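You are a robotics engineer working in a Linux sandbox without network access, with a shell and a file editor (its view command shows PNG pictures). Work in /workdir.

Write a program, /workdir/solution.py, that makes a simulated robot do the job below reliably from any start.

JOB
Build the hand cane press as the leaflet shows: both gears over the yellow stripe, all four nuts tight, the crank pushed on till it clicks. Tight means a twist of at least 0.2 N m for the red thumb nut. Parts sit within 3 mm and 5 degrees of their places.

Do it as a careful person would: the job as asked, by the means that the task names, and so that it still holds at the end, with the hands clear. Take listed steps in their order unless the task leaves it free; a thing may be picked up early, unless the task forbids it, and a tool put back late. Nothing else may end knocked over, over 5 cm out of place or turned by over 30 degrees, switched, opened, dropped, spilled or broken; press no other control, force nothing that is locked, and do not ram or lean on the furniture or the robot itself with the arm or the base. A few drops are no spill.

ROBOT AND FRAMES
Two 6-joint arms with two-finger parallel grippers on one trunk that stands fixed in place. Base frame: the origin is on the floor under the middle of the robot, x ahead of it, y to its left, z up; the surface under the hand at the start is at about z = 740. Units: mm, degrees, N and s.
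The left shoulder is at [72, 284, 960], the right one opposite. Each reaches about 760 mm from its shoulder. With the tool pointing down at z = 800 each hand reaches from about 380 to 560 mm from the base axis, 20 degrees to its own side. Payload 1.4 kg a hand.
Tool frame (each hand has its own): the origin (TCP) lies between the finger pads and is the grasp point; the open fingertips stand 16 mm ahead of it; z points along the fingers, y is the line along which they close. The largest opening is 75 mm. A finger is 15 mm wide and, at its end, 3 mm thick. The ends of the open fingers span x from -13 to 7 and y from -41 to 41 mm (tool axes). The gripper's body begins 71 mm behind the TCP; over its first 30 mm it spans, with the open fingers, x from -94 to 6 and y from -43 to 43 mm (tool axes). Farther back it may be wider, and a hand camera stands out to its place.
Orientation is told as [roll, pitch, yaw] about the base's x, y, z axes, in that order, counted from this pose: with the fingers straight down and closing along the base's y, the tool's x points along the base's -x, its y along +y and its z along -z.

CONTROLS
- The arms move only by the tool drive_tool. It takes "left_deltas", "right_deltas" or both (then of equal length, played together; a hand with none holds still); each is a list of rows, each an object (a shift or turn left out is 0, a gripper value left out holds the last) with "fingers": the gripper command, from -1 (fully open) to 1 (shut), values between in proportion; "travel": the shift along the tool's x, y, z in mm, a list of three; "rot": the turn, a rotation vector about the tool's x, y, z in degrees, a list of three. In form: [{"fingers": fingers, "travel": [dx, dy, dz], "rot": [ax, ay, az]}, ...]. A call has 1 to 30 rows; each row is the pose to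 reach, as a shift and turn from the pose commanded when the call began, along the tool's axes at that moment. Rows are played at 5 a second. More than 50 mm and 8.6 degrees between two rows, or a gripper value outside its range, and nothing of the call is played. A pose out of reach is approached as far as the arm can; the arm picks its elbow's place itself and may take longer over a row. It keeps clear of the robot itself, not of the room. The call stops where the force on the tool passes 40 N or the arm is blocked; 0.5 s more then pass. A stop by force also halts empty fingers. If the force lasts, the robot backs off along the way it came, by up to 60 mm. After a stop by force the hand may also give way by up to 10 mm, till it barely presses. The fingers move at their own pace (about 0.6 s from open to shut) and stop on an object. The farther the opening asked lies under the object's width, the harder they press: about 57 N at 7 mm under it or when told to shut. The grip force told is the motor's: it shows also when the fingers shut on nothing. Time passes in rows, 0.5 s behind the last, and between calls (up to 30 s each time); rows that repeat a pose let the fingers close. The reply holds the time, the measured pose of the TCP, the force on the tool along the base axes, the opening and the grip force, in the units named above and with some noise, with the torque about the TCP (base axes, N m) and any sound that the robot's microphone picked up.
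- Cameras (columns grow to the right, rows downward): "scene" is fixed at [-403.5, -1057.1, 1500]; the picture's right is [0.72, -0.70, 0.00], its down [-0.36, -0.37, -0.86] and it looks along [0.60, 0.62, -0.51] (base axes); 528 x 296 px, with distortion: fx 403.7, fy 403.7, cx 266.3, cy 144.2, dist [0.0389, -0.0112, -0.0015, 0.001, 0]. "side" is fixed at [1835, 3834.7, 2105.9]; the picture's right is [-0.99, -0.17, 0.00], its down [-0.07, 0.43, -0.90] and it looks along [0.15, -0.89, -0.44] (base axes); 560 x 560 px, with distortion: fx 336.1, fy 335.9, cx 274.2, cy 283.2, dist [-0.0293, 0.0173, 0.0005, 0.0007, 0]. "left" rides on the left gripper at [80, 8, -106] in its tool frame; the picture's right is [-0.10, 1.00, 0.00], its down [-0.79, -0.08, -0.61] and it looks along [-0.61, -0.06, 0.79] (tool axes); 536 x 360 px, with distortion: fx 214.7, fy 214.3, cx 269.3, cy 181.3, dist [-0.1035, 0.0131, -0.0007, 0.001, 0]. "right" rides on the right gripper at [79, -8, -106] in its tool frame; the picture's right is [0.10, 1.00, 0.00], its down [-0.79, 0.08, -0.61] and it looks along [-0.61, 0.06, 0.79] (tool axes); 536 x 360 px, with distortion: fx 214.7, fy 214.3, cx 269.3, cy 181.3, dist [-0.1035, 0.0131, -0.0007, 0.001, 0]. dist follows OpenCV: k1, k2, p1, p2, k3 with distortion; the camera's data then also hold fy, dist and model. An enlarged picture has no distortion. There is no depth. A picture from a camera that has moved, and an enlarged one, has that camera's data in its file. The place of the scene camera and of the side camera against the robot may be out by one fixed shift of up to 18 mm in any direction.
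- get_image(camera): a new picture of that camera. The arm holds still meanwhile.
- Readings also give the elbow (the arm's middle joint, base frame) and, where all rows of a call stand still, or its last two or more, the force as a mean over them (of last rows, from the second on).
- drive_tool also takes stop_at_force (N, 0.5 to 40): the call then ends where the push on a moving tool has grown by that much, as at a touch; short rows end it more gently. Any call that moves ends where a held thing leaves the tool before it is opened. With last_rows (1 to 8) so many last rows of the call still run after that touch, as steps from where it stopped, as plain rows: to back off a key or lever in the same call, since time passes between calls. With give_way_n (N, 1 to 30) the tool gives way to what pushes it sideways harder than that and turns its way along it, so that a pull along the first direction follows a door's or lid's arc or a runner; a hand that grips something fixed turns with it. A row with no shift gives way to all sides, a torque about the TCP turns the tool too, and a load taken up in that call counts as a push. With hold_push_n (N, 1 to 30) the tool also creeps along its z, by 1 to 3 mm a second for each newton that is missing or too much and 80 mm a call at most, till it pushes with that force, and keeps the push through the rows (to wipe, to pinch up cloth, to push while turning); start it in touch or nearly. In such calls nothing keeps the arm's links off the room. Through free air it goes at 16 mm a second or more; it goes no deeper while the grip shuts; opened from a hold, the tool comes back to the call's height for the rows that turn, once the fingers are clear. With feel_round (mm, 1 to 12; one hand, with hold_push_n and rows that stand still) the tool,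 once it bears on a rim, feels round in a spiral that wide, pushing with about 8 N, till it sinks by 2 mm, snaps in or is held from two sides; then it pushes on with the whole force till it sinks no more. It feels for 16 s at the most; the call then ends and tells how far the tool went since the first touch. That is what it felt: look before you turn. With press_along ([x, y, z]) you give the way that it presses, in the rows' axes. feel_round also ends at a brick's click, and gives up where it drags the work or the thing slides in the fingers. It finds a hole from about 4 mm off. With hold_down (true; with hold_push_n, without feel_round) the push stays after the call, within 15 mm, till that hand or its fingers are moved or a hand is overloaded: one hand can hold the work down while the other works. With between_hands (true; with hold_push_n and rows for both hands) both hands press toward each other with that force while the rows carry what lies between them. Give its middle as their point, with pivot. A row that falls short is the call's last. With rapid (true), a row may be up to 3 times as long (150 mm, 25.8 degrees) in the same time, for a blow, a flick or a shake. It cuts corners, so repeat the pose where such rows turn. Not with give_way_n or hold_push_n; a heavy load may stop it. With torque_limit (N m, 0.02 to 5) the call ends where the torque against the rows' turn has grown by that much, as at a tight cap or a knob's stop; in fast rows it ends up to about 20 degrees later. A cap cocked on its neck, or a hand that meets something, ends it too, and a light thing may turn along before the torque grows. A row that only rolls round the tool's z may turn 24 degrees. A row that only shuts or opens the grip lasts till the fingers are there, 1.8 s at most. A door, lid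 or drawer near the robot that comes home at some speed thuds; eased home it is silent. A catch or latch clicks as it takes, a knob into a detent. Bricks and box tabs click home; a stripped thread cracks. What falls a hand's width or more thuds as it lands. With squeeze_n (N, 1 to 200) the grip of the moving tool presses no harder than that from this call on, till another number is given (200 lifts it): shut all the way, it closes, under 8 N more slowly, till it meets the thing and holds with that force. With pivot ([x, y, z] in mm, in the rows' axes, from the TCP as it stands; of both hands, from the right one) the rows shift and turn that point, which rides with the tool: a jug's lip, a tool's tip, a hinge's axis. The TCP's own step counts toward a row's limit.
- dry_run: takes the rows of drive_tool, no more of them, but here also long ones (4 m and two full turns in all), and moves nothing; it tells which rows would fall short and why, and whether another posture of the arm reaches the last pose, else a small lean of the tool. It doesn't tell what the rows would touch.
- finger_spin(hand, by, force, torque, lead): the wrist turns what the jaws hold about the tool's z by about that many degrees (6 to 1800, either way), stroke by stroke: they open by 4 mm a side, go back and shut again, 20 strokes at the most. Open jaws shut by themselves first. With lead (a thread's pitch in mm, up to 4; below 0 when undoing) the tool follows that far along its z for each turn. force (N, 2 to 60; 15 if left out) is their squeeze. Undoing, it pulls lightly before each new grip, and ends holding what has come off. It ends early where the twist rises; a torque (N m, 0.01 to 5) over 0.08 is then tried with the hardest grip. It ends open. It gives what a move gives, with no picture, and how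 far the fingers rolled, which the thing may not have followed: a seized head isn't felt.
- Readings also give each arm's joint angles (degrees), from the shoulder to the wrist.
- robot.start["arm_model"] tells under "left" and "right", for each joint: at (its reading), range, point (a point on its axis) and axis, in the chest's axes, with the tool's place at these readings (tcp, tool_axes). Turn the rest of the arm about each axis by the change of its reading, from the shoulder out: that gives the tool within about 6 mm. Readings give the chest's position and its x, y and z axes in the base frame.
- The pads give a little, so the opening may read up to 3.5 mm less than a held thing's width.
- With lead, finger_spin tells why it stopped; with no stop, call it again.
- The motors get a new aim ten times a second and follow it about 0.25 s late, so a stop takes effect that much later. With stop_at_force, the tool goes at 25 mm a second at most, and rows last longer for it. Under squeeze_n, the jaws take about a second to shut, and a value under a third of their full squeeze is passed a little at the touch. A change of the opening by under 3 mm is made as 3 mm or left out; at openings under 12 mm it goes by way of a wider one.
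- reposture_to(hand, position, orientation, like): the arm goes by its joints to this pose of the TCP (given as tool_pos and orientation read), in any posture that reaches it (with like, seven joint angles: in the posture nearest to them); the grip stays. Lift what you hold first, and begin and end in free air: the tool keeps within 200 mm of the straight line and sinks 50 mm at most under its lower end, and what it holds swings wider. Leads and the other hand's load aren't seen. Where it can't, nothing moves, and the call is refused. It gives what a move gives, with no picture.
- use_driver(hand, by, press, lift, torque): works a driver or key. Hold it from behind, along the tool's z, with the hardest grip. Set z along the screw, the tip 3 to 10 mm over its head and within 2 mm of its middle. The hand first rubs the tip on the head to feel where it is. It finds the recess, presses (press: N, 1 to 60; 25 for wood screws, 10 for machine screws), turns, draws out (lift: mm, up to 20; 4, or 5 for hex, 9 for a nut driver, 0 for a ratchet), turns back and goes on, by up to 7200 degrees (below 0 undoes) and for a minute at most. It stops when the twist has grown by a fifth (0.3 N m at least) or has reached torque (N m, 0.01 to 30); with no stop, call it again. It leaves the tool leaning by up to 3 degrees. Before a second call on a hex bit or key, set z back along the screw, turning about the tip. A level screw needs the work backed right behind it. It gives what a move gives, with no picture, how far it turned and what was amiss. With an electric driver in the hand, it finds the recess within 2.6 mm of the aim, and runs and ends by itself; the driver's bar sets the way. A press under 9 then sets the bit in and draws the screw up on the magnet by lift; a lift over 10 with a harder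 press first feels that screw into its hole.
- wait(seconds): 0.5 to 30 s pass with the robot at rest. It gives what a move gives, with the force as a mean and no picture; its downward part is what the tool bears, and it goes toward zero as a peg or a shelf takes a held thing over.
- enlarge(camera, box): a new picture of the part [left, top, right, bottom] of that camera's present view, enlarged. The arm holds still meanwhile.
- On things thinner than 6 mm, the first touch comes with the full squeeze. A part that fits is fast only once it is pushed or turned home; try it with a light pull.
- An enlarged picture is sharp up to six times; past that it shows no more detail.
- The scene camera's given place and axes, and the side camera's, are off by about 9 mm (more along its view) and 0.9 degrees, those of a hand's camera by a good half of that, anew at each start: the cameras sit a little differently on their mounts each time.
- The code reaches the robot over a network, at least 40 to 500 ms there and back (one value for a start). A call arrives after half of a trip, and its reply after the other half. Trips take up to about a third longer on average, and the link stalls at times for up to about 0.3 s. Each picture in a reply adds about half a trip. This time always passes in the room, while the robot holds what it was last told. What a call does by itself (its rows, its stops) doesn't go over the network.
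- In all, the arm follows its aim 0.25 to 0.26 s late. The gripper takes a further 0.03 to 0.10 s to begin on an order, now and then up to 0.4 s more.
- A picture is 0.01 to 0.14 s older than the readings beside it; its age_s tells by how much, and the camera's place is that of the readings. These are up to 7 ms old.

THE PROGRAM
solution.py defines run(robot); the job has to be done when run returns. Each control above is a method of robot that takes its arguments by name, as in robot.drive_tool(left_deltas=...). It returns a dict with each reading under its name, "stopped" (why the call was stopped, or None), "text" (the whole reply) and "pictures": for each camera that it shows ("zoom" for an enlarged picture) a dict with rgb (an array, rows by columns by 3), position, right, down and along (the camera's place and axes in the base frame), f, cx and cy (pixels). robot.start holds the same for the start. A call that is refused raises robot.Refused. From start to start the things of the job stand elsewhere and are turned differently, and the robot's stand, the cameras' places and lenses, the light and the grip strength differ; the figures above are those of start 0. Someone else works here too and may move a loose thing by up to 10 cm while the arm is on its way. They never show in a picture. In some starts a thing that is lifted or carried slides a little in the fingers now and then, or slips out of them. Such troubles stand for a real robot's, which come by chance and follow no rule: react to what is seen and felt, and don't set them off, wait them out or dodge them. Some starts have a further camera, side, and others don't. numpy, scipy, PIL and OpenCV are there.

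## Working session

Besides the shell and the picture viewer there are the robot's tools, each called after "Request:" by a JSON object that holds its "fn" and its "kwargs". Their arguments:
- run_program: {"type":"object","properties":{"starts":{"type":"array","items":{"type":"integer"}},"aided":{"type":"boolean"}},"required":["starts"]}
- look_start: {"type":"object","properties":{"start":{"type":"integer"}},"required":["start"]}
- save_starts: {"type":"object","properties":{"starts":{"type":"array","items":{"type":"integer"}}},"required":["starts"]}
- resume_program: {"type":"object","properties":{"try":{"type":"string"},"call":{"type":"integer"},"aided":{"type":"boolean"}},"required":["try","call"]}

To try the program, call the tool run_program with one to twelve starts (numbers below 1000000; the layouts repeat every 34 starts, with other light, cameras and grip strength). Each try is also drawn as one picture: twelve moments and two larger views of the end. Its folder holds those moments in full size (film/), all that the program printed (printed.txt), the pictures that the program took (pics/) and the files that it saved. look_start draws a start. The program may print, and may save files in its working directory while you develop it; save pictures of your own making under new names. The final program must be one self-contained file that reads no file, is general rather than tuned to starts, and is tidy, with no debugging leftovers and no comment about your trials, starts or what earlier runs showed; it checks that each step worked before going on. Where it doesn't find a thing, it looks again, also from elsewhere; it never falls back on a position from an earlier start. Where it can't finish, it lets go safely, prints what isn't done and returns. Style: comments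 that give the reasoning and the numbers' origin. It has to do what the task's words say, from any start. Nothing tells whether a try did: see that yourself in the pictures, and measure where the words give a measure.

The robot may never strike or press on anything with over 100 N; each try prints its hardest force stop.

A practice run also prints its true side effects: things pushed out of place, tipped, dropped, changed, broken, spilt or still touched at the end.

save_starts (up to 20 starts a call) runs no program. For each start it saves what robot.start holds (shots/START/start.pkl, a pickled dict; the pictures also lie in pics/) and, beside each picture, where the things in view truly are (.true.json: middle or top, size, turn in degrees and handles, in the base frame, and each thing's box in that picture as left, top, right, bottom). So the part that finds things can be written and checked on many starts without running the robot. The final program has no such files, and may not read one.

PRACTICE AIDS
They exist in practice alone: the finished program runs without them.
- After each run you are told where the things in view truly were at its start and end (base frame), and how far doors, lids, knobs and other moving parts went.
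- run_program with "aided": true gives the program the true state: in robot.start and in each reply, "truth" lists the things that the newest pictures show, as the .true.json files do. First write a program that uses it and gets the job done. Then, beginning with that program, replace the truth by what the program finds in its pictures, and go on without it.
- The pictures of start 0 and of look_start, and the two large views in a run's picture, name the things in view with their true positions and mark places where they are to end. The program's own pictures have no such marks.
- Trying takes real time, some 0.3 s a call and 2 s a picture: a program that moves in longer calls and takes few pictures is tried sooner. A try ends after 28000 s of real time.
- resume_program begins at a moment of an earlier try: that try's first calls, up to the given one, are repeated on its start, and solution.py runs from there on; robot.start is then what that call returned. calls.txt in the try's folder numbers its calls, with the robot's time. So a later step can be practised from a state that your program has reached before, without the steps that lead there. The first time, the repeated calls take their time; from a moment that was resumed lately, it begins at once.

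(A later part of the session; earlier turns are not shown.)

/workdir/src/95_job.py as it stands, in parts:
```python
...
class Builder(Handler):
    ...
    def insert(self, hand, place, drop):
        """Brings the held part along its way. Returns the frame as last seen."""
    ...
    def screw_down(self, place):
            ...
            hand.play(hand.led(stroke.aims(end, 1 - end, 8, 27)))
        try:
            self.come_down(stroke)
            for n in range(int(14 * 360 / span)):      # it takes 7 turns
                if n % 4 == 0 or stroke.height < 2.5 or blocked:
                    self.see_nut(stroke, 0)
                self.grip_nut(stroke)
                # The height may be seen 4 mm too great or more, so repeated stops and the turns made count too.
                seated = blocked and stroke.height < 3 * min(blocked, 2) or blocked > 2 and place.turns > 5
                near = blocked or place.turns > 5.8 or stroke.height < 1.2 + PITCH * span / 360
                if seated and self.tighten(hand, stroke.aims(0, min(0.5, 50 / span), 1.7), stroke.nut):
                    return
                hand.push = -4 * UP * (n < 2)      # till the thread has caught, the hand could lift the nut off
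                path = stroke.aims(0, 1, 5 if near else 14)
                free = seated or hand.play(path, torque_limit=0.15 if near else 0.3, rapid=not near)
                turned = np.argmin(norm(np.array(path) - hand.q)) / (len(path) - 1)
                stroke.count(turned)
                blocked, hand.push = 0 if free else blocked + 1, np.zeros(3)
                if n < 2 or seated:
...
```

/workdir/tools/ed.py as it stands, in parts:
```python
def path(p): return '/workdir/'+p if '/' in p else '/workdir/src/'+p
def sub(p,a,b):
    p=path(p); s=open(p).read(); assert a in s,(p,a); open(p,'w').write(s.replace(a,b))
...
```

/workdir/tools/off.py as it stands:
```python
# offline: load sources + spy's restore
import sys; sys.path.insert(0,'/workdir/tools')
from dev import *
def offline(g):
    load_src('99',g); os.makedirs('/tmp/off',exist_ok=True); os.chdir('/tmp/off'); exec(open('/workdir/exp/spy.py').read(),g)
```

View /workdir/view/a.png

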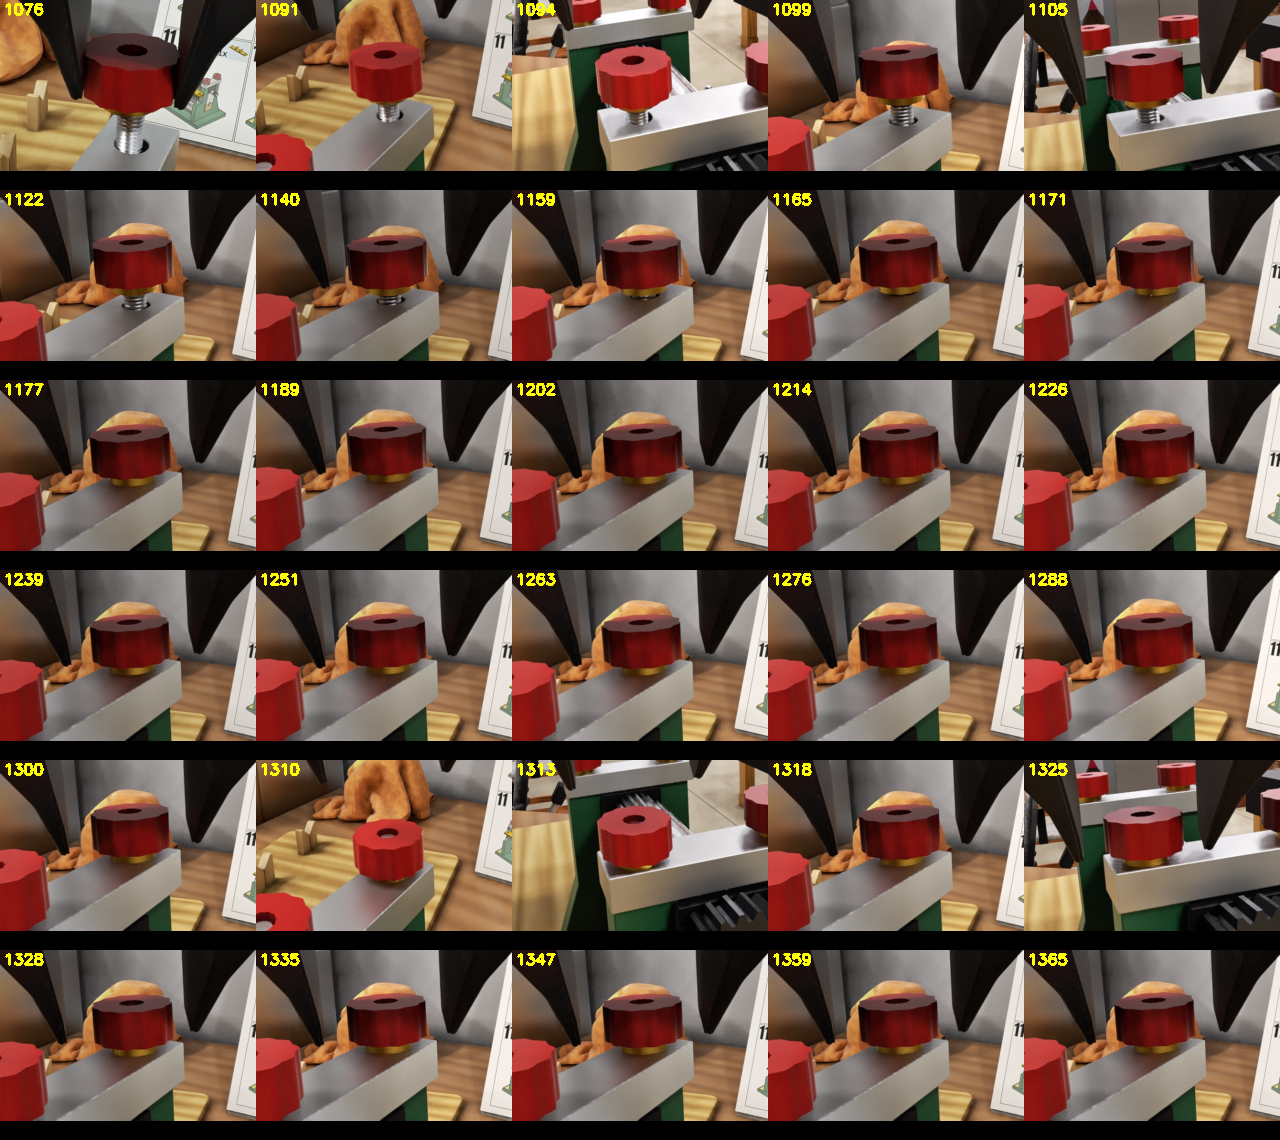

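```bash
cd /workdir; cat src/60_hand.py; sed -n 1260,1420p runs/035_start85/calls.txt | awk '{printf "%s:%.0f%s ", $1, $2-p, substr($4,1,1); p=$2}'
```

```text
# ----------------------------------------------------------------------------
# One arm with its gripper and camera. All poses here are true ones, as far as
# they are known; the motors' readings differ from them by self.error(q).
# ----------------------------------------------------------------------------
WIDEST = 75.0
# How far each joint's aim has to lead before friction lets it move, in degrees (from the readings).
DEADBAND = np.array([0.3, 0.8, 0.65, 0.6, 0.55, 0.55])
# Shaking the aim to and fro, less each row, leaves the joints in the middle of their dead bands.
# The signs make the joints' effects on the tool partly cancel.
SHAKE = DEADBAND * (1, 1, -1, -1, 1, 1)
FADING = (2.5, -2.2, 1.9, -1.6, 1.3, -1.0, 0.7, 0.0)
GIVE = np.degrees(1 / np.array([80, 80, 80, 10, 10, 10.0]))      # degrees that a joint yields for each N m
FINGER_SHAPES = [Shape([p * (1, s, 1) for p in finger_pieces(0)], pitch=30) for s in (1, -1)]
BODY_SHAPE = Shape([box((-94, 8), (-45, 45), (-101, -65))], pitch=30)


class Mishap(Exception):
    """A try has gone wrong, but another may work."""


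class Hand:
    def __init__(self, robot, name):
        self.robot, self.name, self.side, self.reply = robot, name, SIDES[name], robot.start
        self.optics = robot.start['pictures'][name]
        self.told_mount = inv(self.read_pose()) @ camera_pose(self.optics)
        self.mount = self.told_mount        # the camera in tool axes
        self.gains = np.ones(3)             # the camera's colour correction
        self.offsets = np.zeros(6)          # true joint angles less read ones
        self.bias = np.zeros(6)             # what the aims must lead by at rest, beyond the load's share
        self.weight = 0.0                   # of the load, in N
        self.push = np.zeros(3)             # the force that the load is to press with, in N
        self.command = self.read_pose()
        self.read_q = joints(self.side, self.command)
        self.stopped, self.clicked = None, False
        self.mate = None                    # the other hand
        self.part, self.held = None, None   # what it carries, and that part's pose in tool axes
        self.width = 0.0                    # the opening when it took that part
        self.slipped_at = None              # where it was when a part last slipped
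        self.retreat = []                   # tool poses that lead out of the press, the last one first

    # -- state ---------------------------------------------------------------
    def reading(self, key):
        return np.array(self.reply[f'{self.name}_{key}'], float)

    def read_pose(self):
        axes = Rotation.from_euler('xyz', self.reading('orientation'), degrees=True).as_matrix()
        return pose(self.reading('tool_pos'), axes @ TOOL_DOWN)

    def error(self, q):
        return self.offsets + sag(q)

    def slack(self, tools):
        """Degrees to the nearest joint limit at each tool pose. The elbow swings fast near full reach: it counts a third."""
        q = joints(self.side, tools)
        q -= self.error(q)
        return np.minimum((q - LOWEST) / (1, 1, 3, 1, 1, 1), HIGHEST - q).min(-1)

    @property
    def q(self):
        return self.read_q + self.error(self.read_q)

    def droop(self, q):
        """How far the motors' aim has to lie beyond posture q to bear the load and to push there.

        The joints are soft, so this pushes straight where an aim beyond the work would bend the wrist.
        """
        force = self.weight * UP + self.push
        if not force.any():
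            return self.bias
        point = 14 * UP if self.part is None else self.held[:3, 3]      # the fingertips, or the load's middle
        return self.bias + GIVE * np.degrees(levers(self.side, q, point) @ force / 1000)

    @property
    def tool(self):
        return forward(self.side, self.q)

    @property
    def opening(self):
        return float(self.reading('opening'))

    def note(self, reply, command):
        self.reply, self.command = reply, command
        self.read_q = joints(self.side, self.read_pose())

    def take(self, reply, command):
        self.note(reply, command)
        self.clicked |= any(sound in reply['text'].partition('heard:')[2] for sound in ('click', 'snap'))
        self.stopped = reply['stopped'] or 'out of reach' in reply['text']
        if self.stopped:      # that moves the commands of both arms, by amounts that the reply doesn't tell
            self.mate.reply = reply
            self.mate.resync()
            self.resync()

    # -- motion --------------------------------------------------------------
    def aim_for(self, q):
        """What the motors are told for a true posture."""
        return np.clip(q - self.error(q) + self.droop(q),
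                       LOWEST + (-20, -20, -4, 0.5, 0.5, 0.5), HIGHEST + (20, 5, 5, -0.5, -0.5, -0.5))

    def rows(self, aims, opening=None):
        """drive_tool rows for a list of joint aims, and the command that they end at."""
        poses = forward(self.side, np.array([self.aim_for(q) for q in aims]))
        rows = [{'travel': D[:3, 3].tolist(), 'rot': rotvec(D[:3, :3]).tolist()} for D in inv(self.command) @ poses]
        if opening is not None:
            for row in rows:
                row['fingers'] = float(np.clip(1 - 2 * opening / WIDEST, -1, 1))
        return rows, poses[-1]

    def spaced(self, aims, rapid=False):
        """The aims with more put in between where a row would be too long for drive_tool."""
        last, longer = joints(self.side, self.command), 3 if rapid else 1
        last, out = last + self.error(last) - self.droop(last), []
        for q in aims:
            for n in itertools.count(1):
                steps = np.linspace(last, q, n + 1)
                T = forward(self.side, np.array([self.aim_for(s) for s in steps]))
                if norm(np.diff(T[:, :3, 3], axis=0)).max() < 46 * longer and max(
                        norm(rotvec(a[:3, :3].T @ b[:3, :3])) for a, b in zip(T, T[1:])) < 7.9 * longer:
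                    break
            out += list(steps[1:])
            last = q
        return out

    def play(self, aims, opening=None, **options):
        """Plays joint aims, one a row. False if the robot stopped on the way."""
        aims = self.spaced(aims, options.get('rapid'))
        for i in range(0, len(aims), 30):
            rows, command = self.rows(aims[i:i + 30], opening)
            self.take(self.robot.drive_tool(**{self.name + '_deltas': rows}, **options), command)
            if self.part and (self.opening < self.width - 2.5 or 'left the tool' in str(self.stopped)):
                self.slipped_at, self.width = self.tool[:3, 3], self.opening
                raise Mishap(f'the {self.part.kind.name} slipped')
            if self.stopped:
                return False
        return True

    def led(self, path):
        """Aims for a path of joint angles: each joint that has to move is led by its dead band."""
        aims, stuck = [], self.q
        for q in path:
            moves = np.abs(q - stuck) > 0.12
            aims.append(q + DEADBAND * np.sign(q - stuck) * moves)
            stuck = np.where(moves, q, stuck)
        return aims

    def straight(self, start, end, mm=25, degrees=5):
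        return joints(self.side, np.array(line(start, end, mm, degrees)))

    def glide(self, T, mm=25, opening=None, **options):
        return self.play(self.led(self.straight(self.tool, T, mm)), opening, **options)

    def back_out(self):
        """Leaves the press the way it came. False if it is held back."""
        corners, self.retreat, self.push = [self.tool] + self.retreat[::-1], [], np.zeros(3)
        if len(corners) > 1:
            self.play(self.led(np.vstack([self.straight(a, b, 8) for a, b in zip(corners, corners[1:])])))
        return norm(gap(self.tool, corners[-1])[:3]) < 18

    def settle(self, T, within=1.0, tries=3, fading=FADING):
        """Brings the tool to rest at T by the readings, as near as friction allows. Returns the distance left."""
        q = joints(self.side, T)
        for _ in range(tries):
            if norm(gap(self.tool, T)[:3]) < within or not self.play([q + k * SHAKE for k in fading]):
                break
            self.bias = np.clip(self.bias + 0.45 * (q - self.q), -1.8, 1.8)
        return norm(gap(self.tool, T)[:3])

    def rattle(self, T, push, shakes=(1.5, -1.5, 1.5, -1.5, 0)):
        """Aims at T, pushes (N) and shakes: the joints don't stick, and what it holds finds a hole 2 mm off."""
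        self.push = push
        self.play([joints(self.side, T) + k * SHAKE for k in shakes])
        self.push = np.zeros(3)

    def relax(self):
        """Aims where the arm stands, so that it no longer pushes or carries anything."""
        self.push, self.weight = np.zeros(3), 0.0
        self.play([self.q] * 2)

    @staticmethod
    def squared(held, planned):
        """A part's pose in the hand once the pads have centred it and turned it square to them."""
        R = least_turn(held[:3, :3] @ planned[1, :3], Y_AXIS) @ held[:3, :3]
        pinched = inv(planned)[:3, 3]
        return pose(apply(held, pinched) * (1, 0, 1) - R @ pinched, R)

    def touches(self, shape, held):
        """Whether both pads would bear on a part that lay so in the hand."""
        pads = [box((-12, -6, 0, 6), [side * self.opening / 2], (-6, 0, 5, 10, 15)) for side in (1, -1)]
        return all(shape.distance(apply(inv(held), pad)).min() < 2.5 for pad in pads)

    def grip(self, opening, squeeze=200):
        """Moves the fingers alone; such a row lasts till they are there. A squeeze of 200 N is no limit."""
        row = {'fingers': float(np.clip(1 - 2 * opening / WIDEST, -1, 1))}
        self.take(self.robot.drive_tool(**{self.name + '_deltas': [row]}, squeeze_n=squeeze), self.command)

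    def resync(self):
        """Gives the arm an absolute aim where it stands, so that the command is known again."""
        T = self.read_pose()
        angles = Rotation.from_matrix(T[:3, :3] @ TOOL_DOWN).as_euler('xyz', degrees=True)
        self.note(self.reply, T)
        with contextlib.suppress(self.robot.Refused):
            self.note(self.robot.reposture_to(hand=self.name, position=T[:3, 3].tolist(), orientation=angles.tolist(),
                                              like=self.reading('joint angles').tolist()), T)

    # -- sight ---------------------------------------------------------------
    def screens(self, tool, grown=1.0):
        half = self.opening / 2
        return [(FINGER_SHAPES[0], tool @ shift(y=half), grown), (FINGER_SHAPES[1], tool @ shift(y=-half), grown),
                (BODY_SHAPE, tool, 3.0)]

    def look(self, points=None, margin=15):
        """An enlarged picture round the points with so many mm to spare, or of the whole view."""
        size = np.array(self.optics['rgb'].shape[1::-1])
        low, high = np.zeros(2), size
        if points is not None:
            X = apply(inv(self.tool @ self.mount), np.atleast_2d(points))
            depth = np.maximum(X[:, 2:], 40)
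            x = np.clip(np.vstack([(X[:, :2] + s * margin) / depth for s in (-1, 1)]), -1.5, 1.5)
            r2, (k1, k2) = np.sum(x * x, axis=1, keepdims=True), self.optics['dist'][:2]
            u = x * (1 + k1 * r2 + k2 * r2 ** 2) * self.optics['f'] + (self.optics['cx'], self.optics['cy'])
            low, high = np.clip(u.min(0), 0, size), np.clip(u.max(0), 0, size)
            half = np.maximum((high - low) / 2, (45, 30))      # six times enlarged is the most that is sharp
            middle = np.clip((low + high) / 2, half, size - half)
            low, high = middle - half, middle + half
        data = self.robot.enlarge(camera=self.name, box=[int(round(v)) for v in (*low, *high)])['pictures']['zoom']
        # The picture's own camera pose is fresher than the last reply's readings.
        self.read_q = joints(self.side, camera_pose(data) @ inv(self.told_mount))
        tool = self.tool
        return Picture(data, tool @ self.mount, self.screens(tool), self.gains)

    def find_mount(self):
        """Learns where the camera truly sits on the hand from where it sees the fingers. False if that is in doubt."""
        fingers = Shape(mirrored(finger_pieces(self.opening), 'y'))
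        self.mount, tool = self.told_mount, self.tool
        picture = self.look(apply(tool, fingers.corners[fingers.corners[:, 2] > -50]), 8)
        picture.screens = [(BODY_SHAPE, tool, 3.0)]
        # The mounts are off by some 5 mm and half a degree. From a single start the fit may stick on the wrong edges.
        T = max([fit(picture, fingers, tool @ shift(*off), springs(5, 0.5), (24, 16, 10, 6, 4), 'dark', (), tool, 600)
                 for off in itertools.product((-7, 0, 7), repeat=3)], key=lambda found: found[1])[0]
        self.mount = inv(T) @ picture.camera
        # A true fit meets two thirds of the edges or more.
        return fit(picture, fingers, T, springs(0.3, 0.05), (4,), most=600)[1] > 0.63


def drive_both(hands, aims, openings=(None, None), **options):
    """Plays a list of aims for each hand together; the shorter list waits at its end."""
    aims = [hand.spaced(a) for hand, a in zip(hands, aims)]
    count = max(len(a) for a in aims)
    aims = [a + a[-1:] * (count - len(a)) for a in aims]
    for i in range(0, count, 30):
        calls = [hand.rows(a[i:i + 30], o) for hand, a, o in zip(hands, aims, openings)]
        reply = hands[0].robot.drive_tool(**{h.name + '_deltas': rows for h, (rows, _) in zip(hands, calls)}, **options)
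        hands[0].note(reply, calls[0][1])
        hands[1].take(reply, calls[1][1])
        if hands[1].stopped:
            return False
    return True


1260:2297d 1261:11d 1262:1d 1263:1d 1264:3d 1265:0e 1266:0e 1267:2d 1268:12d 1269:1d 1270:3d 1271:0e 1272:0e 1273:2d 1274:13d 1275:1d 1276:3d 1277:0e 1278:0e 1279:2d 1280:12d 1281:1d 1282:3d 1283:0e 1284:0e 1285:2d 1286:12d 1287:1d 1288:3d 1289:0e 1290:0e 1291:2d 1292:12d 1293:1d 1294:3d 1295:0e 1296:0e 1297:2d 1298:8d 1299:1r 1300:1r 1301:1d 1302:2d 1303:0e 1304:0e 1305:2d 1306:2d 1307:3d 1308:1d 1309:1d 1310:0e 1311:0e 1312:3d 1313:2d 1314:1d 1315:2d 1316:2d 1317:2d 1318:1d 1319:7d 1320:1d 1321:1d 1322:1d 1323:2d 1324:0e 1325:0e 1326:2d 1327:6d 1328:1r 1329:1r 1330:1d 1331:2d 1332:0e 1333:0e 1334:2d 1335:1d 1336:11d 1337:1d 1338:1d 1339:1d 1340:2d 1341:0e 1342:0e 1343:2d 1344:11d 1345:1d 1346:3d 1347:0e 1348:0e 1349:2d 1350:12d 1351:1d 1352:3d 1353:0e 1354:0e 1355:2d 1356:11d 1357:1d 1358:3d 1359:0e 1360:0e 1361:2d 1362:12d 1363:1d 1364:3d 1365:0e 1366:0e 1367:2d 1368:13d 1369:1d 1370:3d 1371:0e 1372:0e 1373:2d 1374:11d 1375:1d 1376:3d 1377:0e 1378:0e 1379:2d 1380:12d 1381:1d 1382:3d 1383:0e 1384:0e 1385:2d 1386:11d 1387:1d 1388:3d 1389:0e 1390:0e 1391:2d 1392:3d 1393:1r 1394:1r 1395:1d 1396:2d 1397:0e 1398:0e 1399:2d 1400:1d 1401:6d 1402:1r 1403:1r 1404:1d 1405:1d 1406:1d 1407:1d 1408:5d 1409:0e 1410:1d 1411:2d 1412:2d 1413:2d 1414:2d 1415:0e 1416:3d 1417:0e 1418:0e 1419:3d 1420:2d 
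```

```bash
cd /workdir; grep -n -i -E "fail|unfinished|search|look_round|tour" runs/030_start56/log.txt | head -30; ls shots/22 shots/22/pics; cat tools/miss.py; ls runs/030_start56/ov | head -40
```

```text
61:  31   tour
93:  52   tour -> .
113:  52   tour 25 260
146:  74   tour -> .
2043:1033       tour
2075:1054       tour -> .
2078:1054       tour 25 260
2111:1076       tour -> .
2114:1076 UNFINISHED no nut could be taken up
shots/22:
pics
start.pkl

shots/22/pics:
000_left.json
000_left.png
000_left.true.json
000_right.json
000_right.png
000_right.true.json
000_scene.json
000_scene.png
000_scene.true.json
000_side.json
000_side.png
000_side.true.json
# miss.py RUN kindname x y : scores of recognise near a missed part, and crops
import sys; sys.path.insert(0,'/workdir/tools')
from off import *
offline(globals())
def overviews(d,job,n):
    pics=[]
    for f in sorted(glob.glob(d+'/ov/*.pkl')):
        if int(f[-8:-4])>n: break
        s=pickle.load(open(f,'rb'))
        if s['where']!='overview': continue
        p=dict(s['pic']); p['rgb']=cv2.imdecode(p['rgb'],1); h=s['opening']/2; tool=s['tool']
        P_=Picture(p,s['camera'],[(FINGER_SHAPES[0], tool @ shift(y=h), 1), (FINGER_SHAPES[1], tool @ shift(y=-h), 1),(BODY_SHAPE, tool, 3.0)],job.hands[s['side']].gains); P_.fits={}; P_.n=int(f[-8:-4]); pics.append(P_)
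    return pics
if __name__=='__main__':
  rows=[]
  for arg in sys.argv[1:]:
    r,name,x,y=arg.split(','); d=f'/workdir/runs/{r}'; job=restore(None,d+'/ck/survey.pkl'); pics=overviews(d,job,STATE['calls']); g=job.world.ground
    kind=[k for k in SOUGHT if k.name.startswith(name)][0]; X=np.array([float(x),float(y),755]); STATE['quiet']=True
    print(r,'within',g.within(g.table,X),'beyond',g.beyond(X),'gains',[h.gains.round(2).tolist() for h in job.hands.values()]); tiles=[]
    screens=[(FRAME,job.world.press,1.)]+[(p.kind.shape,p.pose,1.) for p in job.world.parts]
    for p in pics:
        if not p.shows(X[None])[0]: continue
        u=p.project(X)[0]; sc,T=recognise(p,kind,u,screens); z=g.zone(p)
        for S,TT,_ in p.screens+screens: z&=~outline_mask(p,S,TT)
        sp=[v for v in spots(p,kind,z,4) if norm(v-u)<60]
        print('  ',p.n,u.round(),'score',round(sc,2),T is not None and apply(T,kind.shape.middle).round(),'spots',[(v.round().tolist(),round(recognise(p,kind,v,screens)[0],2)) for v in sp])
        a,b=np.clip(u.astype(int)-60,0,np.array(p.size)-120); im=p.rgb[b:b+120,a:a+120,::-1].astype(np.uint8); m=(255*p.colour(kind.colour)[b:b+120,a:a+120]).astype(np.uint8)
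        t=cv2.resize(np.vstack([np.dstack([m]*3),im])[::-1,::-1],None,fx=1.5,fy=1.5); cv2.putText(t,str(p.n),(3,14),0,.5,(0,255,255),2); tiles.append(t)
    tiles=(tiles+[np.zeros((360,180,3),np.uint8)]*7)[:7]; rows.append(np.hstack(tiles))
  cv2.imwrite('/workdir/view/a.png',np.vstack(rows))
0004.jpg
0004.pkl
0005.jpg
0005.pkl
0008.jpg
0008.pkl
0009.jpg
0009.pkl
0012.jpg
0012.pkl
0014.jpg
0014.pkl
0016.jpg
0016.pkl
0018.jpg
0018.pkl
0020.jpg
0020.pkl
0023.jpg
0023.pkl
0025.jpg
0025.pkl
0027.jpg
0027.pkl
0029.jpg
0029.pkl
0031.jpg
0031.pkl
0033.jpg
0033.pkl
0035.jpg
0035.pkl
0037.jpg
0037.pkl
0039.jpg
0039.pkl
0041.jpg
0041.pkl
0044.jpg
0044.pkl
```

```bash
cd /workdir; cat src/75_find.py
```

```text
# ----------------------------------------------------------------------------
# Recognising parts in a picture
# ----------------------------------------------------------------------------
# Outline likenesses: a wrong fit stays under the first; above the second it can't be bettered.
FAIR_FIT, GOOD_FIT = 0.62, 0.78


def smoothness(picture, kind, skin):
    """Lowers the likeness of a part of plain steel on a striped patch: a roller's flutes offer edges to any model."""
    if not kind.shape.shiny:
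        return 1.0
    u = picture.project(skin)[0][None]
    level = sample(picture.rgb, u) + 25
    contrast = np.hypot(norm(sample(picture.gx, u) / level), norm(sample(picture.gy, u) / level))
    return 1 - 0.4 * ramp(np.median(contrast), 0.08, 0.14)


def likeness(picture, kind, T, screens=()):
    """How well the picture bears out a part at pose T, from 0 to 1, and the share of it that is in view."""
    edges = Edges(picture, kind.shape, T, 3, kind.colour, screens)
    seen = kind.shape.seen_skin(apply(inv(T), picture.eye), 150)
    skin = apply(T, kind.shape.skin[seen[kind.shape.coloured(seen, T[2, :3])]])
    skin = skin[picture.shows(skin, screens)]
    if edges.count < 20 or len(skin) < 10:
        return 0.0, 0.0
    met = (edges.weight * np.exp(-0.5 * (edges.offset / 1.2) ** 2)).sum(1)
    met = met / (met + 0.1)
    tint = sample(picture.colour(kind.colour), picture.project(skin)[0][None]).mean()
    rim = edges.outline / (edges.outline.sum() + 1)
    around = sample(picture.colour(kind.colour), (edges.u + 5 * edges.n)[None])[0] @ rim
    score = (met.mean() + met @ rim) / 2 * (0.4 + 0.6 * tint) * (1 - 0.3 * ramp(around, 0.25, 0.6))
    return score * smoothness(picture, kind, skin), edges.share


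def outline_likeness(picture, kind, T, screens=()):
    """As likeness, for a close look at a part that is expected there: glare or shade may spoil much of its colour."""
    edges = Edges(picture, kind.shape, T, 4, None, screens)
    skin = apply(T, kind.shape.skin[kind.shape.seen_skin(apply(inv(T), picture.eye), 150)])
    skin = skin[picture.shows(skin, screens)]
    if edges.outline.sum() < 15 or edges.count < 20 or len(skin) < 10:
        return 0.0, 0.0
    # The models are true to about 0.45 mm.
    met = (edges.weight * np.exp(-0.5 * (edges.offset / max(1.2, 0.45 * picture.scale(T[:3, 3]))) ** 2)).sum(1)
    met = met / (met + 0.1)
    tint = sample(picture.colour(kind.colour), picture.project(skin)[0][None]).mean()
    score = (met.mean() + met[edges.outline].mean()) / 2 * (1.2 if kind in ROLLERS else 1)      # teeth make a ragged outline
    return score * ramp(tint, -0.25, 0.35) * smoothness(picture, kind, skin), edges.share


def refine(picture, kind, T, stiffness, mm, screens=(), belief=None):
    """Fits a part whose edges may lie so many mm off in the picture."""
    per_mm = picture.scale(apply(T, kind.shape.middle))
    reaches = np.geomspace(max(mm * per_mm, 4), 3, 3 + (mm * per_mm > 12)).astype(int)
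    T = fit(picture, kind.shape, T, stiffness, reaches, kind.colour, screens, belief, 200)[0]
    if kind is NUT and per_mm > 3:      # from near, its ribs show; glare often hides the red of its top
        return max([fit(picture, kind.shape, T @ turn('z', a), stiffness, (8, 5, 3, 3), None, screens) for a in (0, 10, -10)],
                   key=lambda found: found[1])[0]
    return T


def best_fit(picture, kind, starts, stiffness, mm, screens=()):
    """The best (outline likeness, share in view, pose) that these starting poses lead to, by colour or without it."""
    found = []
    for T in starts:
        reaches = np.geomspace(max(mm * picture.scale(apply(T, kind.shape.middle)), 4), 3, 4).astype(int)
        plain = fit(picture, kind.shape, T, stiffness, reaches, None, screens, None, 200)[0]
        for other in (refine(picture, kind, T, stiffness, mm, screens), plain):
            found.append((*outline_likeness(picture, kind, other, screens), other))
    return max(found, key=lambda entry: entry[0])


def right_way_round(picture, T, screens=()):
    """A nut's pose T, turned over if need be: its outline fits either way, but only one end shows the brass boss."""
    over, slant = T @ shift(z=4) @ turn('x', 180), unit(apply(inv(T), picture.eye))[2]
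    boss_first, top_first = (T, over) if slant < 0 else (over, T)
    ring = apply(boss_first, prism('z', [-8], circle(6.4, (0, 0), 24)))
    ring = ring[picture.shows(ring, screens)]
    if abs(slant) < 0.25 or len(ring) < 6:
        return T
    return boss_first if sample(picture.colour('brass'), picture.project(ring)[0][None]).mean() > 0.45 else top_first


def recognise(picture, kind, pixel, screens=()):
    """The best (likeness, pose) for a part of this kind that lies on the table at about this pixel."""
    shape, best = kind.shape, (0.0, None)
    foot = TABLE_Z + BOARD + (CRADLE if kind in ROLLERS else -2)      # rollers lie in cradles; a few parts are off the boards
    for leaning in (False, True)[:1 + kind.leans]:
        turns = kind.any_way() if leaning else kind.flat
        middles = turns @ shape.middle
        poses = np.tile(np.eye(4), (len(turns), 1, 1))
        poses[:, :3, :3] = turns
        poses[:, :3, 3] = picture.on_level(np.tile(pixel, (len(turns), 1)), foot - kind.lowest(turns) + middles[:, 2]) - middles
        for T in guesses(picture, shape, kind.colour, poses, 0.5, 8 if leaning else 4, 0.08):
            T[:3, 3] += (picture.eye - T[:3, 3]) * (foot - kind.lowest(T[:3, :3]) - T[2, 3]) / (picture.eye - T[:3, 3])[2]
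            T = refine(picture, kind, T, springs((10, 10, 3), 10 if leaning else (0.6, 0.6, 10)), 0.1 * shape.radius + 2, screens)
            score, share = likeness(picture, kind, T, screens)
            # Most parts lie flat and the right way up; a part that is mostly hidden proves little.
            score *= min(1, 0.1 + share) * (1 - 0.04 * leaning - 0.08 * ramp((T @ kind.twins)[:, 2, 2].max(), 0.7, -0.5))
            score *= 1 - 0.5 * ramp(abs(T[2, 3] + kind.lowest(T[:3, :3]) - foot), 10, 25)
            if score > best[0]:
                best = (score, T)
        if best[0] > kind.sure + 0.05 or best[0] < 0.25:
            break
    return best


def outline_mask(picture, shape, T):
    mask = np.zeros(picture.size[::-1], np.uint8)
    for piece in shape.pieces:
        u, depth = picture.project(apply(T, piece))
        if depth.min() > 20:
            cv2.fillConvexPoly(mask, cv2.convexHull(np.clip(u, -5000, 5000).round().astype(np.int32)), 1)
    spare = int(np.clip(4 * picture.f / picture.project(apply(T, shape.middle))[1], 1, 20))      # 4 mm
    return cv2.dilate(mask, np.ones((2 * spare + 1,) * 2)) > 0


def spots(picture, kind, zone, most):
    """Pixels in the zone (a mask) round which there is enough of the kind's colour to be such a part."""
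    scale = 0.25
    tint = picture.shrunk(picture.colour(kind.colour) * zone, scale)
    rows, columns = np.indices(tint.shape)
    pixels = (np.dstack([columns, rows]) + 0.5) / scale - 0.5
    per_mm = scale * picture.f / picture.project(picture.on_level(pixels, TABLE_Z + 20))[1]
    sides = np.sort(np.ptp(kind.shape.corners, axis=0))
    sigma = 0.5 * kind.shape.radius * np.median(per_mm)
    # The colour's area within a Gaussian window, against that of the part's smallest face.
    area = cv2.GaussianBlur(tint / per_mm ** 2, (0, 0), sigma, borderType=cv2.BORDER_CONSTANT) * 2 * np.pi * sigma ** 2
    found = []
    while len(found) < most and area.max() > 0.3 * sides[0] * sides[1]:
        at = np.unravel_index(area.argmax(), area.shape)
        found.append(pixels[at])
        area[np.hypot(rows - at[0], columns - at[1]) < 0.7 * np.sqrt(sides[1] * sides[2]) * per_mm[at]] = 0
    return found


class Part:
    def __init__(self, kind, T):
        self.kind, self.pose, self.fitted = kind, T, False
        self.rise = 0.0      # how much higher than that it showed in the last close look, by the arm's errors

    @property
    def middle(self):
        return apply(self.pose, self.kind.shape.middle)

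    def overlaps(self, other):
        """Whether the two would fill the same room, so that one of them is a mistake."""
        small, large = sorted((self, other), key=lambda part: part.kind.shape.radius)
        points = apply(inv(large.pose) @ small.pose, small.kind.shape.skin[::5])
        return np.mean(large.kind.shape.distance(points) < 3) > 0.3


class Ground:
    """The table top and the two boards as convex outlines in the base's x and y, from their colours."""
    CELL = 3.0

    def __init__(self, pictures, bench):
        self.bench = bench
        cells = np.stack(np.meshgrid(np.arange(-570, 570, self.CELL), np.arange(-390, 240, self.CELL), [BOARD / 2]), -1)[:, :, 0]
        self.cells = apply(bench, cells)
        votes = np.zeros((3,) + cells.shape[:2])
        for picture in pictures:
            u, depth = picture.project(self.cells)
            hidden = np.any([outline_mask(picture, shape, T) for shape, T, _ in picture.screens + [(FRAME, bench, 0)]], axis=0)
            weight = picture.inside(u) * (1 - sample(hidden.astype(np.float32), u)) * (300 / np.maximum(depth, 150)) ** 4
            votes += weight * np.array([np.ones_like(weight), *[sample(picture.colour(c), u) for c in ('wood', 'board')]])
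        seen, wood, board = votes
        board = self.patches(board > 0.5 * seen + 0.01, 5)
        self.boards = [self.rectangle(self.cells[half]) for half in (board & (cells[..., 0] < 0), board & (cells[..., 0] > 0))
                       if half.sum() * self.CELL ** 2 > 100 ** 2]
        top = board | self.patches(wood > 0.5 * seen + 0.01, 11)
        self.table = cv2.convexHull(self.cells[top][:, :2].astype(np.float32))[:, 0]

    def patches(self, mask, thinnest):
        """A mask without streaks under so many cells wide, and without patches under 60 mm square."""
        mask = cv2.morphologyEx(mask.astype(np.uint8), cv2.MORPH_CLOSE, np.ones((3, 3)))
        labels, stats = cv2.connectedComponentsWithStats(cv2.morphologyEx(mask, cv2.MORPH_OPEN, np.ones((thinnest,) * 2)))[1:3]
        return (labels > 0) & (stats[:, 4] * self.CELL ** 2 > 60 ** 2)[labels]

    @staticmethod
    def rectangle(points):
        """The rectangle round the points along whose sides most of them lie; parts may hide its corners."""
        turns = rot('z', np.arange(0, 90, 0.5))[:, :2, :2]
        turned = points[::3, :2] @ turns
        low, high = turned.min(1), turned.max(1)
        k = ((turned < low[:, None] + 10) | (turned > high[:, None] - 10)).sum((1, 2)).argmax()
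        return np.array([low[k], (high[k, 0], low[k, 1]), high[k], (low[k, 0], high[k, 1])]) @ turns[k].T

    @staticmethod
    def within(outline, points):
        """How far points lie inside a convex outline, in mm."""
        inward = unit((np.roll(outline, -1, axis=0) - outline) @ [[0, 1], [-1, 0]])
        inward *= np.sign(np.sum((outline.mean(0) - outline) * inward, axis=1))[:, None]
        return (points[..., :2] @ inward.T - np.sum(outline * inward, axis=1)).min(-1)

    def on_board(self, points):
        return np.max([self.within(b, points) for b in self.boards] + [np.full(points.shape[:-1], -1e3)], axis=0)

    def height(self, points):
        """The level of what lies beneath; a board's edge is known to a few mm only."""
        return TABLE_Z + BOARD * ramp(self.on_board(points), -5, -1)

    def beyond(self, points):
        """How far points lie behind the far edge of the nearer board, where the leaflet and the wall begin.

        Parts may hide that edge. The leaflet stands behind the frame, so there is room up to the frame's back,
        and beside the leaflet for a roller more.
        """
        local = apply(inv(self.bench), points)
        ends = [apply(inv(self.bench), np.c_[b, np.zeros(4)]) for b in self.boards]
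        far = [max([e[:, 1].max() for e in ends if s * e[:, 0].mean() > 0] + [least]) for s, least in ((-1, 125), (1, 80))]
        return local[..., 1] - np.where(local[..., 0] < -150, far[0], far[1])

    def zone(self, picture):
        """The pixels in which a part that lies on the table could show."""
        points = picture.on_level(np.dstack(np.indices(picture.size[::-1])[::-1]), TABLE_Z + 15)
        return (self.within(self.table, points) > -15) & (self.beyond(points) < 12)


def long_end(pictures, T):
    """How much steel shows where only the long roller has a shaft; the two are alike otherwise."""
    steel = [0.5]
    for picture in pictures:
        if picture.shows(apply(T, [(-50, 0, 0), (100, 0, 0)])).all():
            end = apply(refine(picture, SHORT, T, springs(5, 2), 6), [(x, 0, 0) for x in range(84, 101, 2)])
            steel.append(sample(picture.colour(SHORT.colour), picture.project(end)[0][None]).mean())
    return np.mean(steel)


def find_parts(pictures, ground, press, known):
    """Looks for all parts that are not among the known ones. Returns those found, and points where others may lie."""
    zones, screens, parts = [ground.zone(picture) for picture in pictures], [], list(known)

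    def explain(shape, T):
        screens.append((shape, T, 1.0))
        for picture, zone in zip(pictures, zones):
            zone &= ~outline_mask(picture, shape, T)

    for picture, zone in zip(pictures, zones):
        for shape, T, _ in picture.screens:
            zone &= ~outline_mask(picture, shape, T)
    for shape, T in [(FRAME, press)] + [(part.kind.shape, part.pose) for part in known]:
        explain(shape, T)

    def possible(part):
        return (ground.within(ground.table, part.middle) > -8 and ground.beyond(part.middle) < 5
                and not any(part.overlaps(other) for other in parts))

    def missing(kind):
        return SOUGHT[kind] - sum(kind is (SHORT if part.kind is LONG else part.kind) for part in parts)

    # First the sure matches of all kinds, so that no weak one takes the spot of another kind's part.
    tried = {kind: [] for kind in SOUGHT}
    for doubt, kind in itertools.product((0, 0.1, 0.2), SOUGHT):
        for _ in range(missing(kind)):
            # Spots far from a picture's border go first: there the whole part shows.
            places = [(picture, u) for picture, zone in zip(pictures, zones) for u in spots(picture, kind, zone, 4)]
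            places.sort(key=lambda place: -np.minimum(place[1], place[0].size - place[1]).min() / place[0].f)
            for picture, u in places:
                if not any(other is picture and norm(spot - u) < 12 for _, _, other, spot in tried[kind]):
                    score, T = recognise(picture, kind, u, screens)
                    tried[kind].append((score, Part(kind, T), picture, u))
                    if score > kind.sure and possible(Part(kind, T)):
                        break
            fits = [entry for entry in tried[kind] if entry[0] > kind.sure - doubt and possible(entry[1])]
            if not fits:
                break
            parts.append(max(fits, key=lambda entry: entry[0])[1])
            explain(kind.shape, parts[-1].pose)
    rollers = [part for part in parts[len(known):] if part.kind is SHORT]
    if rollers and not any(part.kind is LONG for part in known):
        ends = [long_end(pictures, part.pose) for part in rollers]
        if max(ends) > 0.5 or sum(part.kind is SHORT for part in parts) == 2:
            rollers[np.argmax(ends)].kind = LONG
    hints = []
    for score, part, _, _ in sorted((entry for kind in SOUGHT if missing(kind) for entry in tried[kind]), key=lambda e: -e[0]):
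        if score > 0.3 and possible(part) and all(norm(part.middle - point) > 40 for point in hints):
            hints.append(part.middle)
    return parts[len(known):], hints
```

```bash
cd /workdir; cat tools/ed.py exp/r5.py; python3 - <<'E'
import sys; sys.path.insert(0,'tools')
from ed import *
sub('95_job.py','''                seated = blocked and stroke.height < 3 * min(blocked, 2) or blocked > 2 and place.turns > 5
''','''                seated = blocked and stroke.height < 3 * min(blocked, 2) or blocked > 2 and place.turns > 5
                seated |= place.turns > 8 and stroke.height < 3      # the light grip may slip before the twist ends a stroke
''')
E
grep -n "seated" src/95_job.py
```

```text
def path(p): return '/workdir/'+p if '/' in p else '/workdir/src/'+p
def sub(p,a,b):
    p=path(p); s=open(p).read(); assert a in s,(p,a); open(p,'w').write(s.replace(a,b))
def between(p,a,b,new):
    p=path(p); s=open(p).read(); i=s.index(a); j=s.index(b,i) if b else len(s); open(p,'w').write(s[:i]+new+s[j:])
@guarded
def run(robot):
    job=Builder(robot); JOB[:]=[job]
    job.get_bearings(); job.survey(); checkpoint(job,'survey')
    print(len(job.world.parts))
315:        """Turns a seated nut slowly with a hard grip, then by small steps; False if it still turns on."""
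342:                seated = blocked and stroke.height < 3 * min(blocked, 2) or blocked > 2 and place.turns > 5
343:                seated |= place.turns > 8 and stroke.height < 3      # the light grip may slip before the twist ends a stroke
345:                if seated and self.tighten(hand, stroke.aims(0, min(0.5, 50 / span), 1.7), stroke.nut):
349:                free = seated or hand.play(path, torque_limit=0.15 if near else 0.3, rapid=not near)
353:                if n < 2 or seated:
```

```bash
cd /workdir; cat tools/build.sh; tools/build.sh 99 exp/spy.py exp/r5.py; tail -8 solution.py
```

```text
#!/bin/bash
# usage: build.sh UPTO extra.py
cd /workdir; : > solution.py
for f in src/*.py; do n=$(basename $f); [[ ${n:0:2} > $1 ]] || cat $f >> solution.py; done
shift; for f in "$@"; do cat $f >> solution.py; done
python3 -m py_compile solution.py
        except (Exception,KeyboardInterrupt): log(traceback.format_exc()); builtins.print(traceback.format_exc()[-600:])
        flush_pic(); pickle.dump(TRACE,open('trace.pkl','wb'))
    return run
@guarded
def run(robot):
    job=Builder(robot); JOB[:]=[job]
    job.get_bearings(); job.survey(); checkpoint(job,'survey')
    print(len(job.world.parts))
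```

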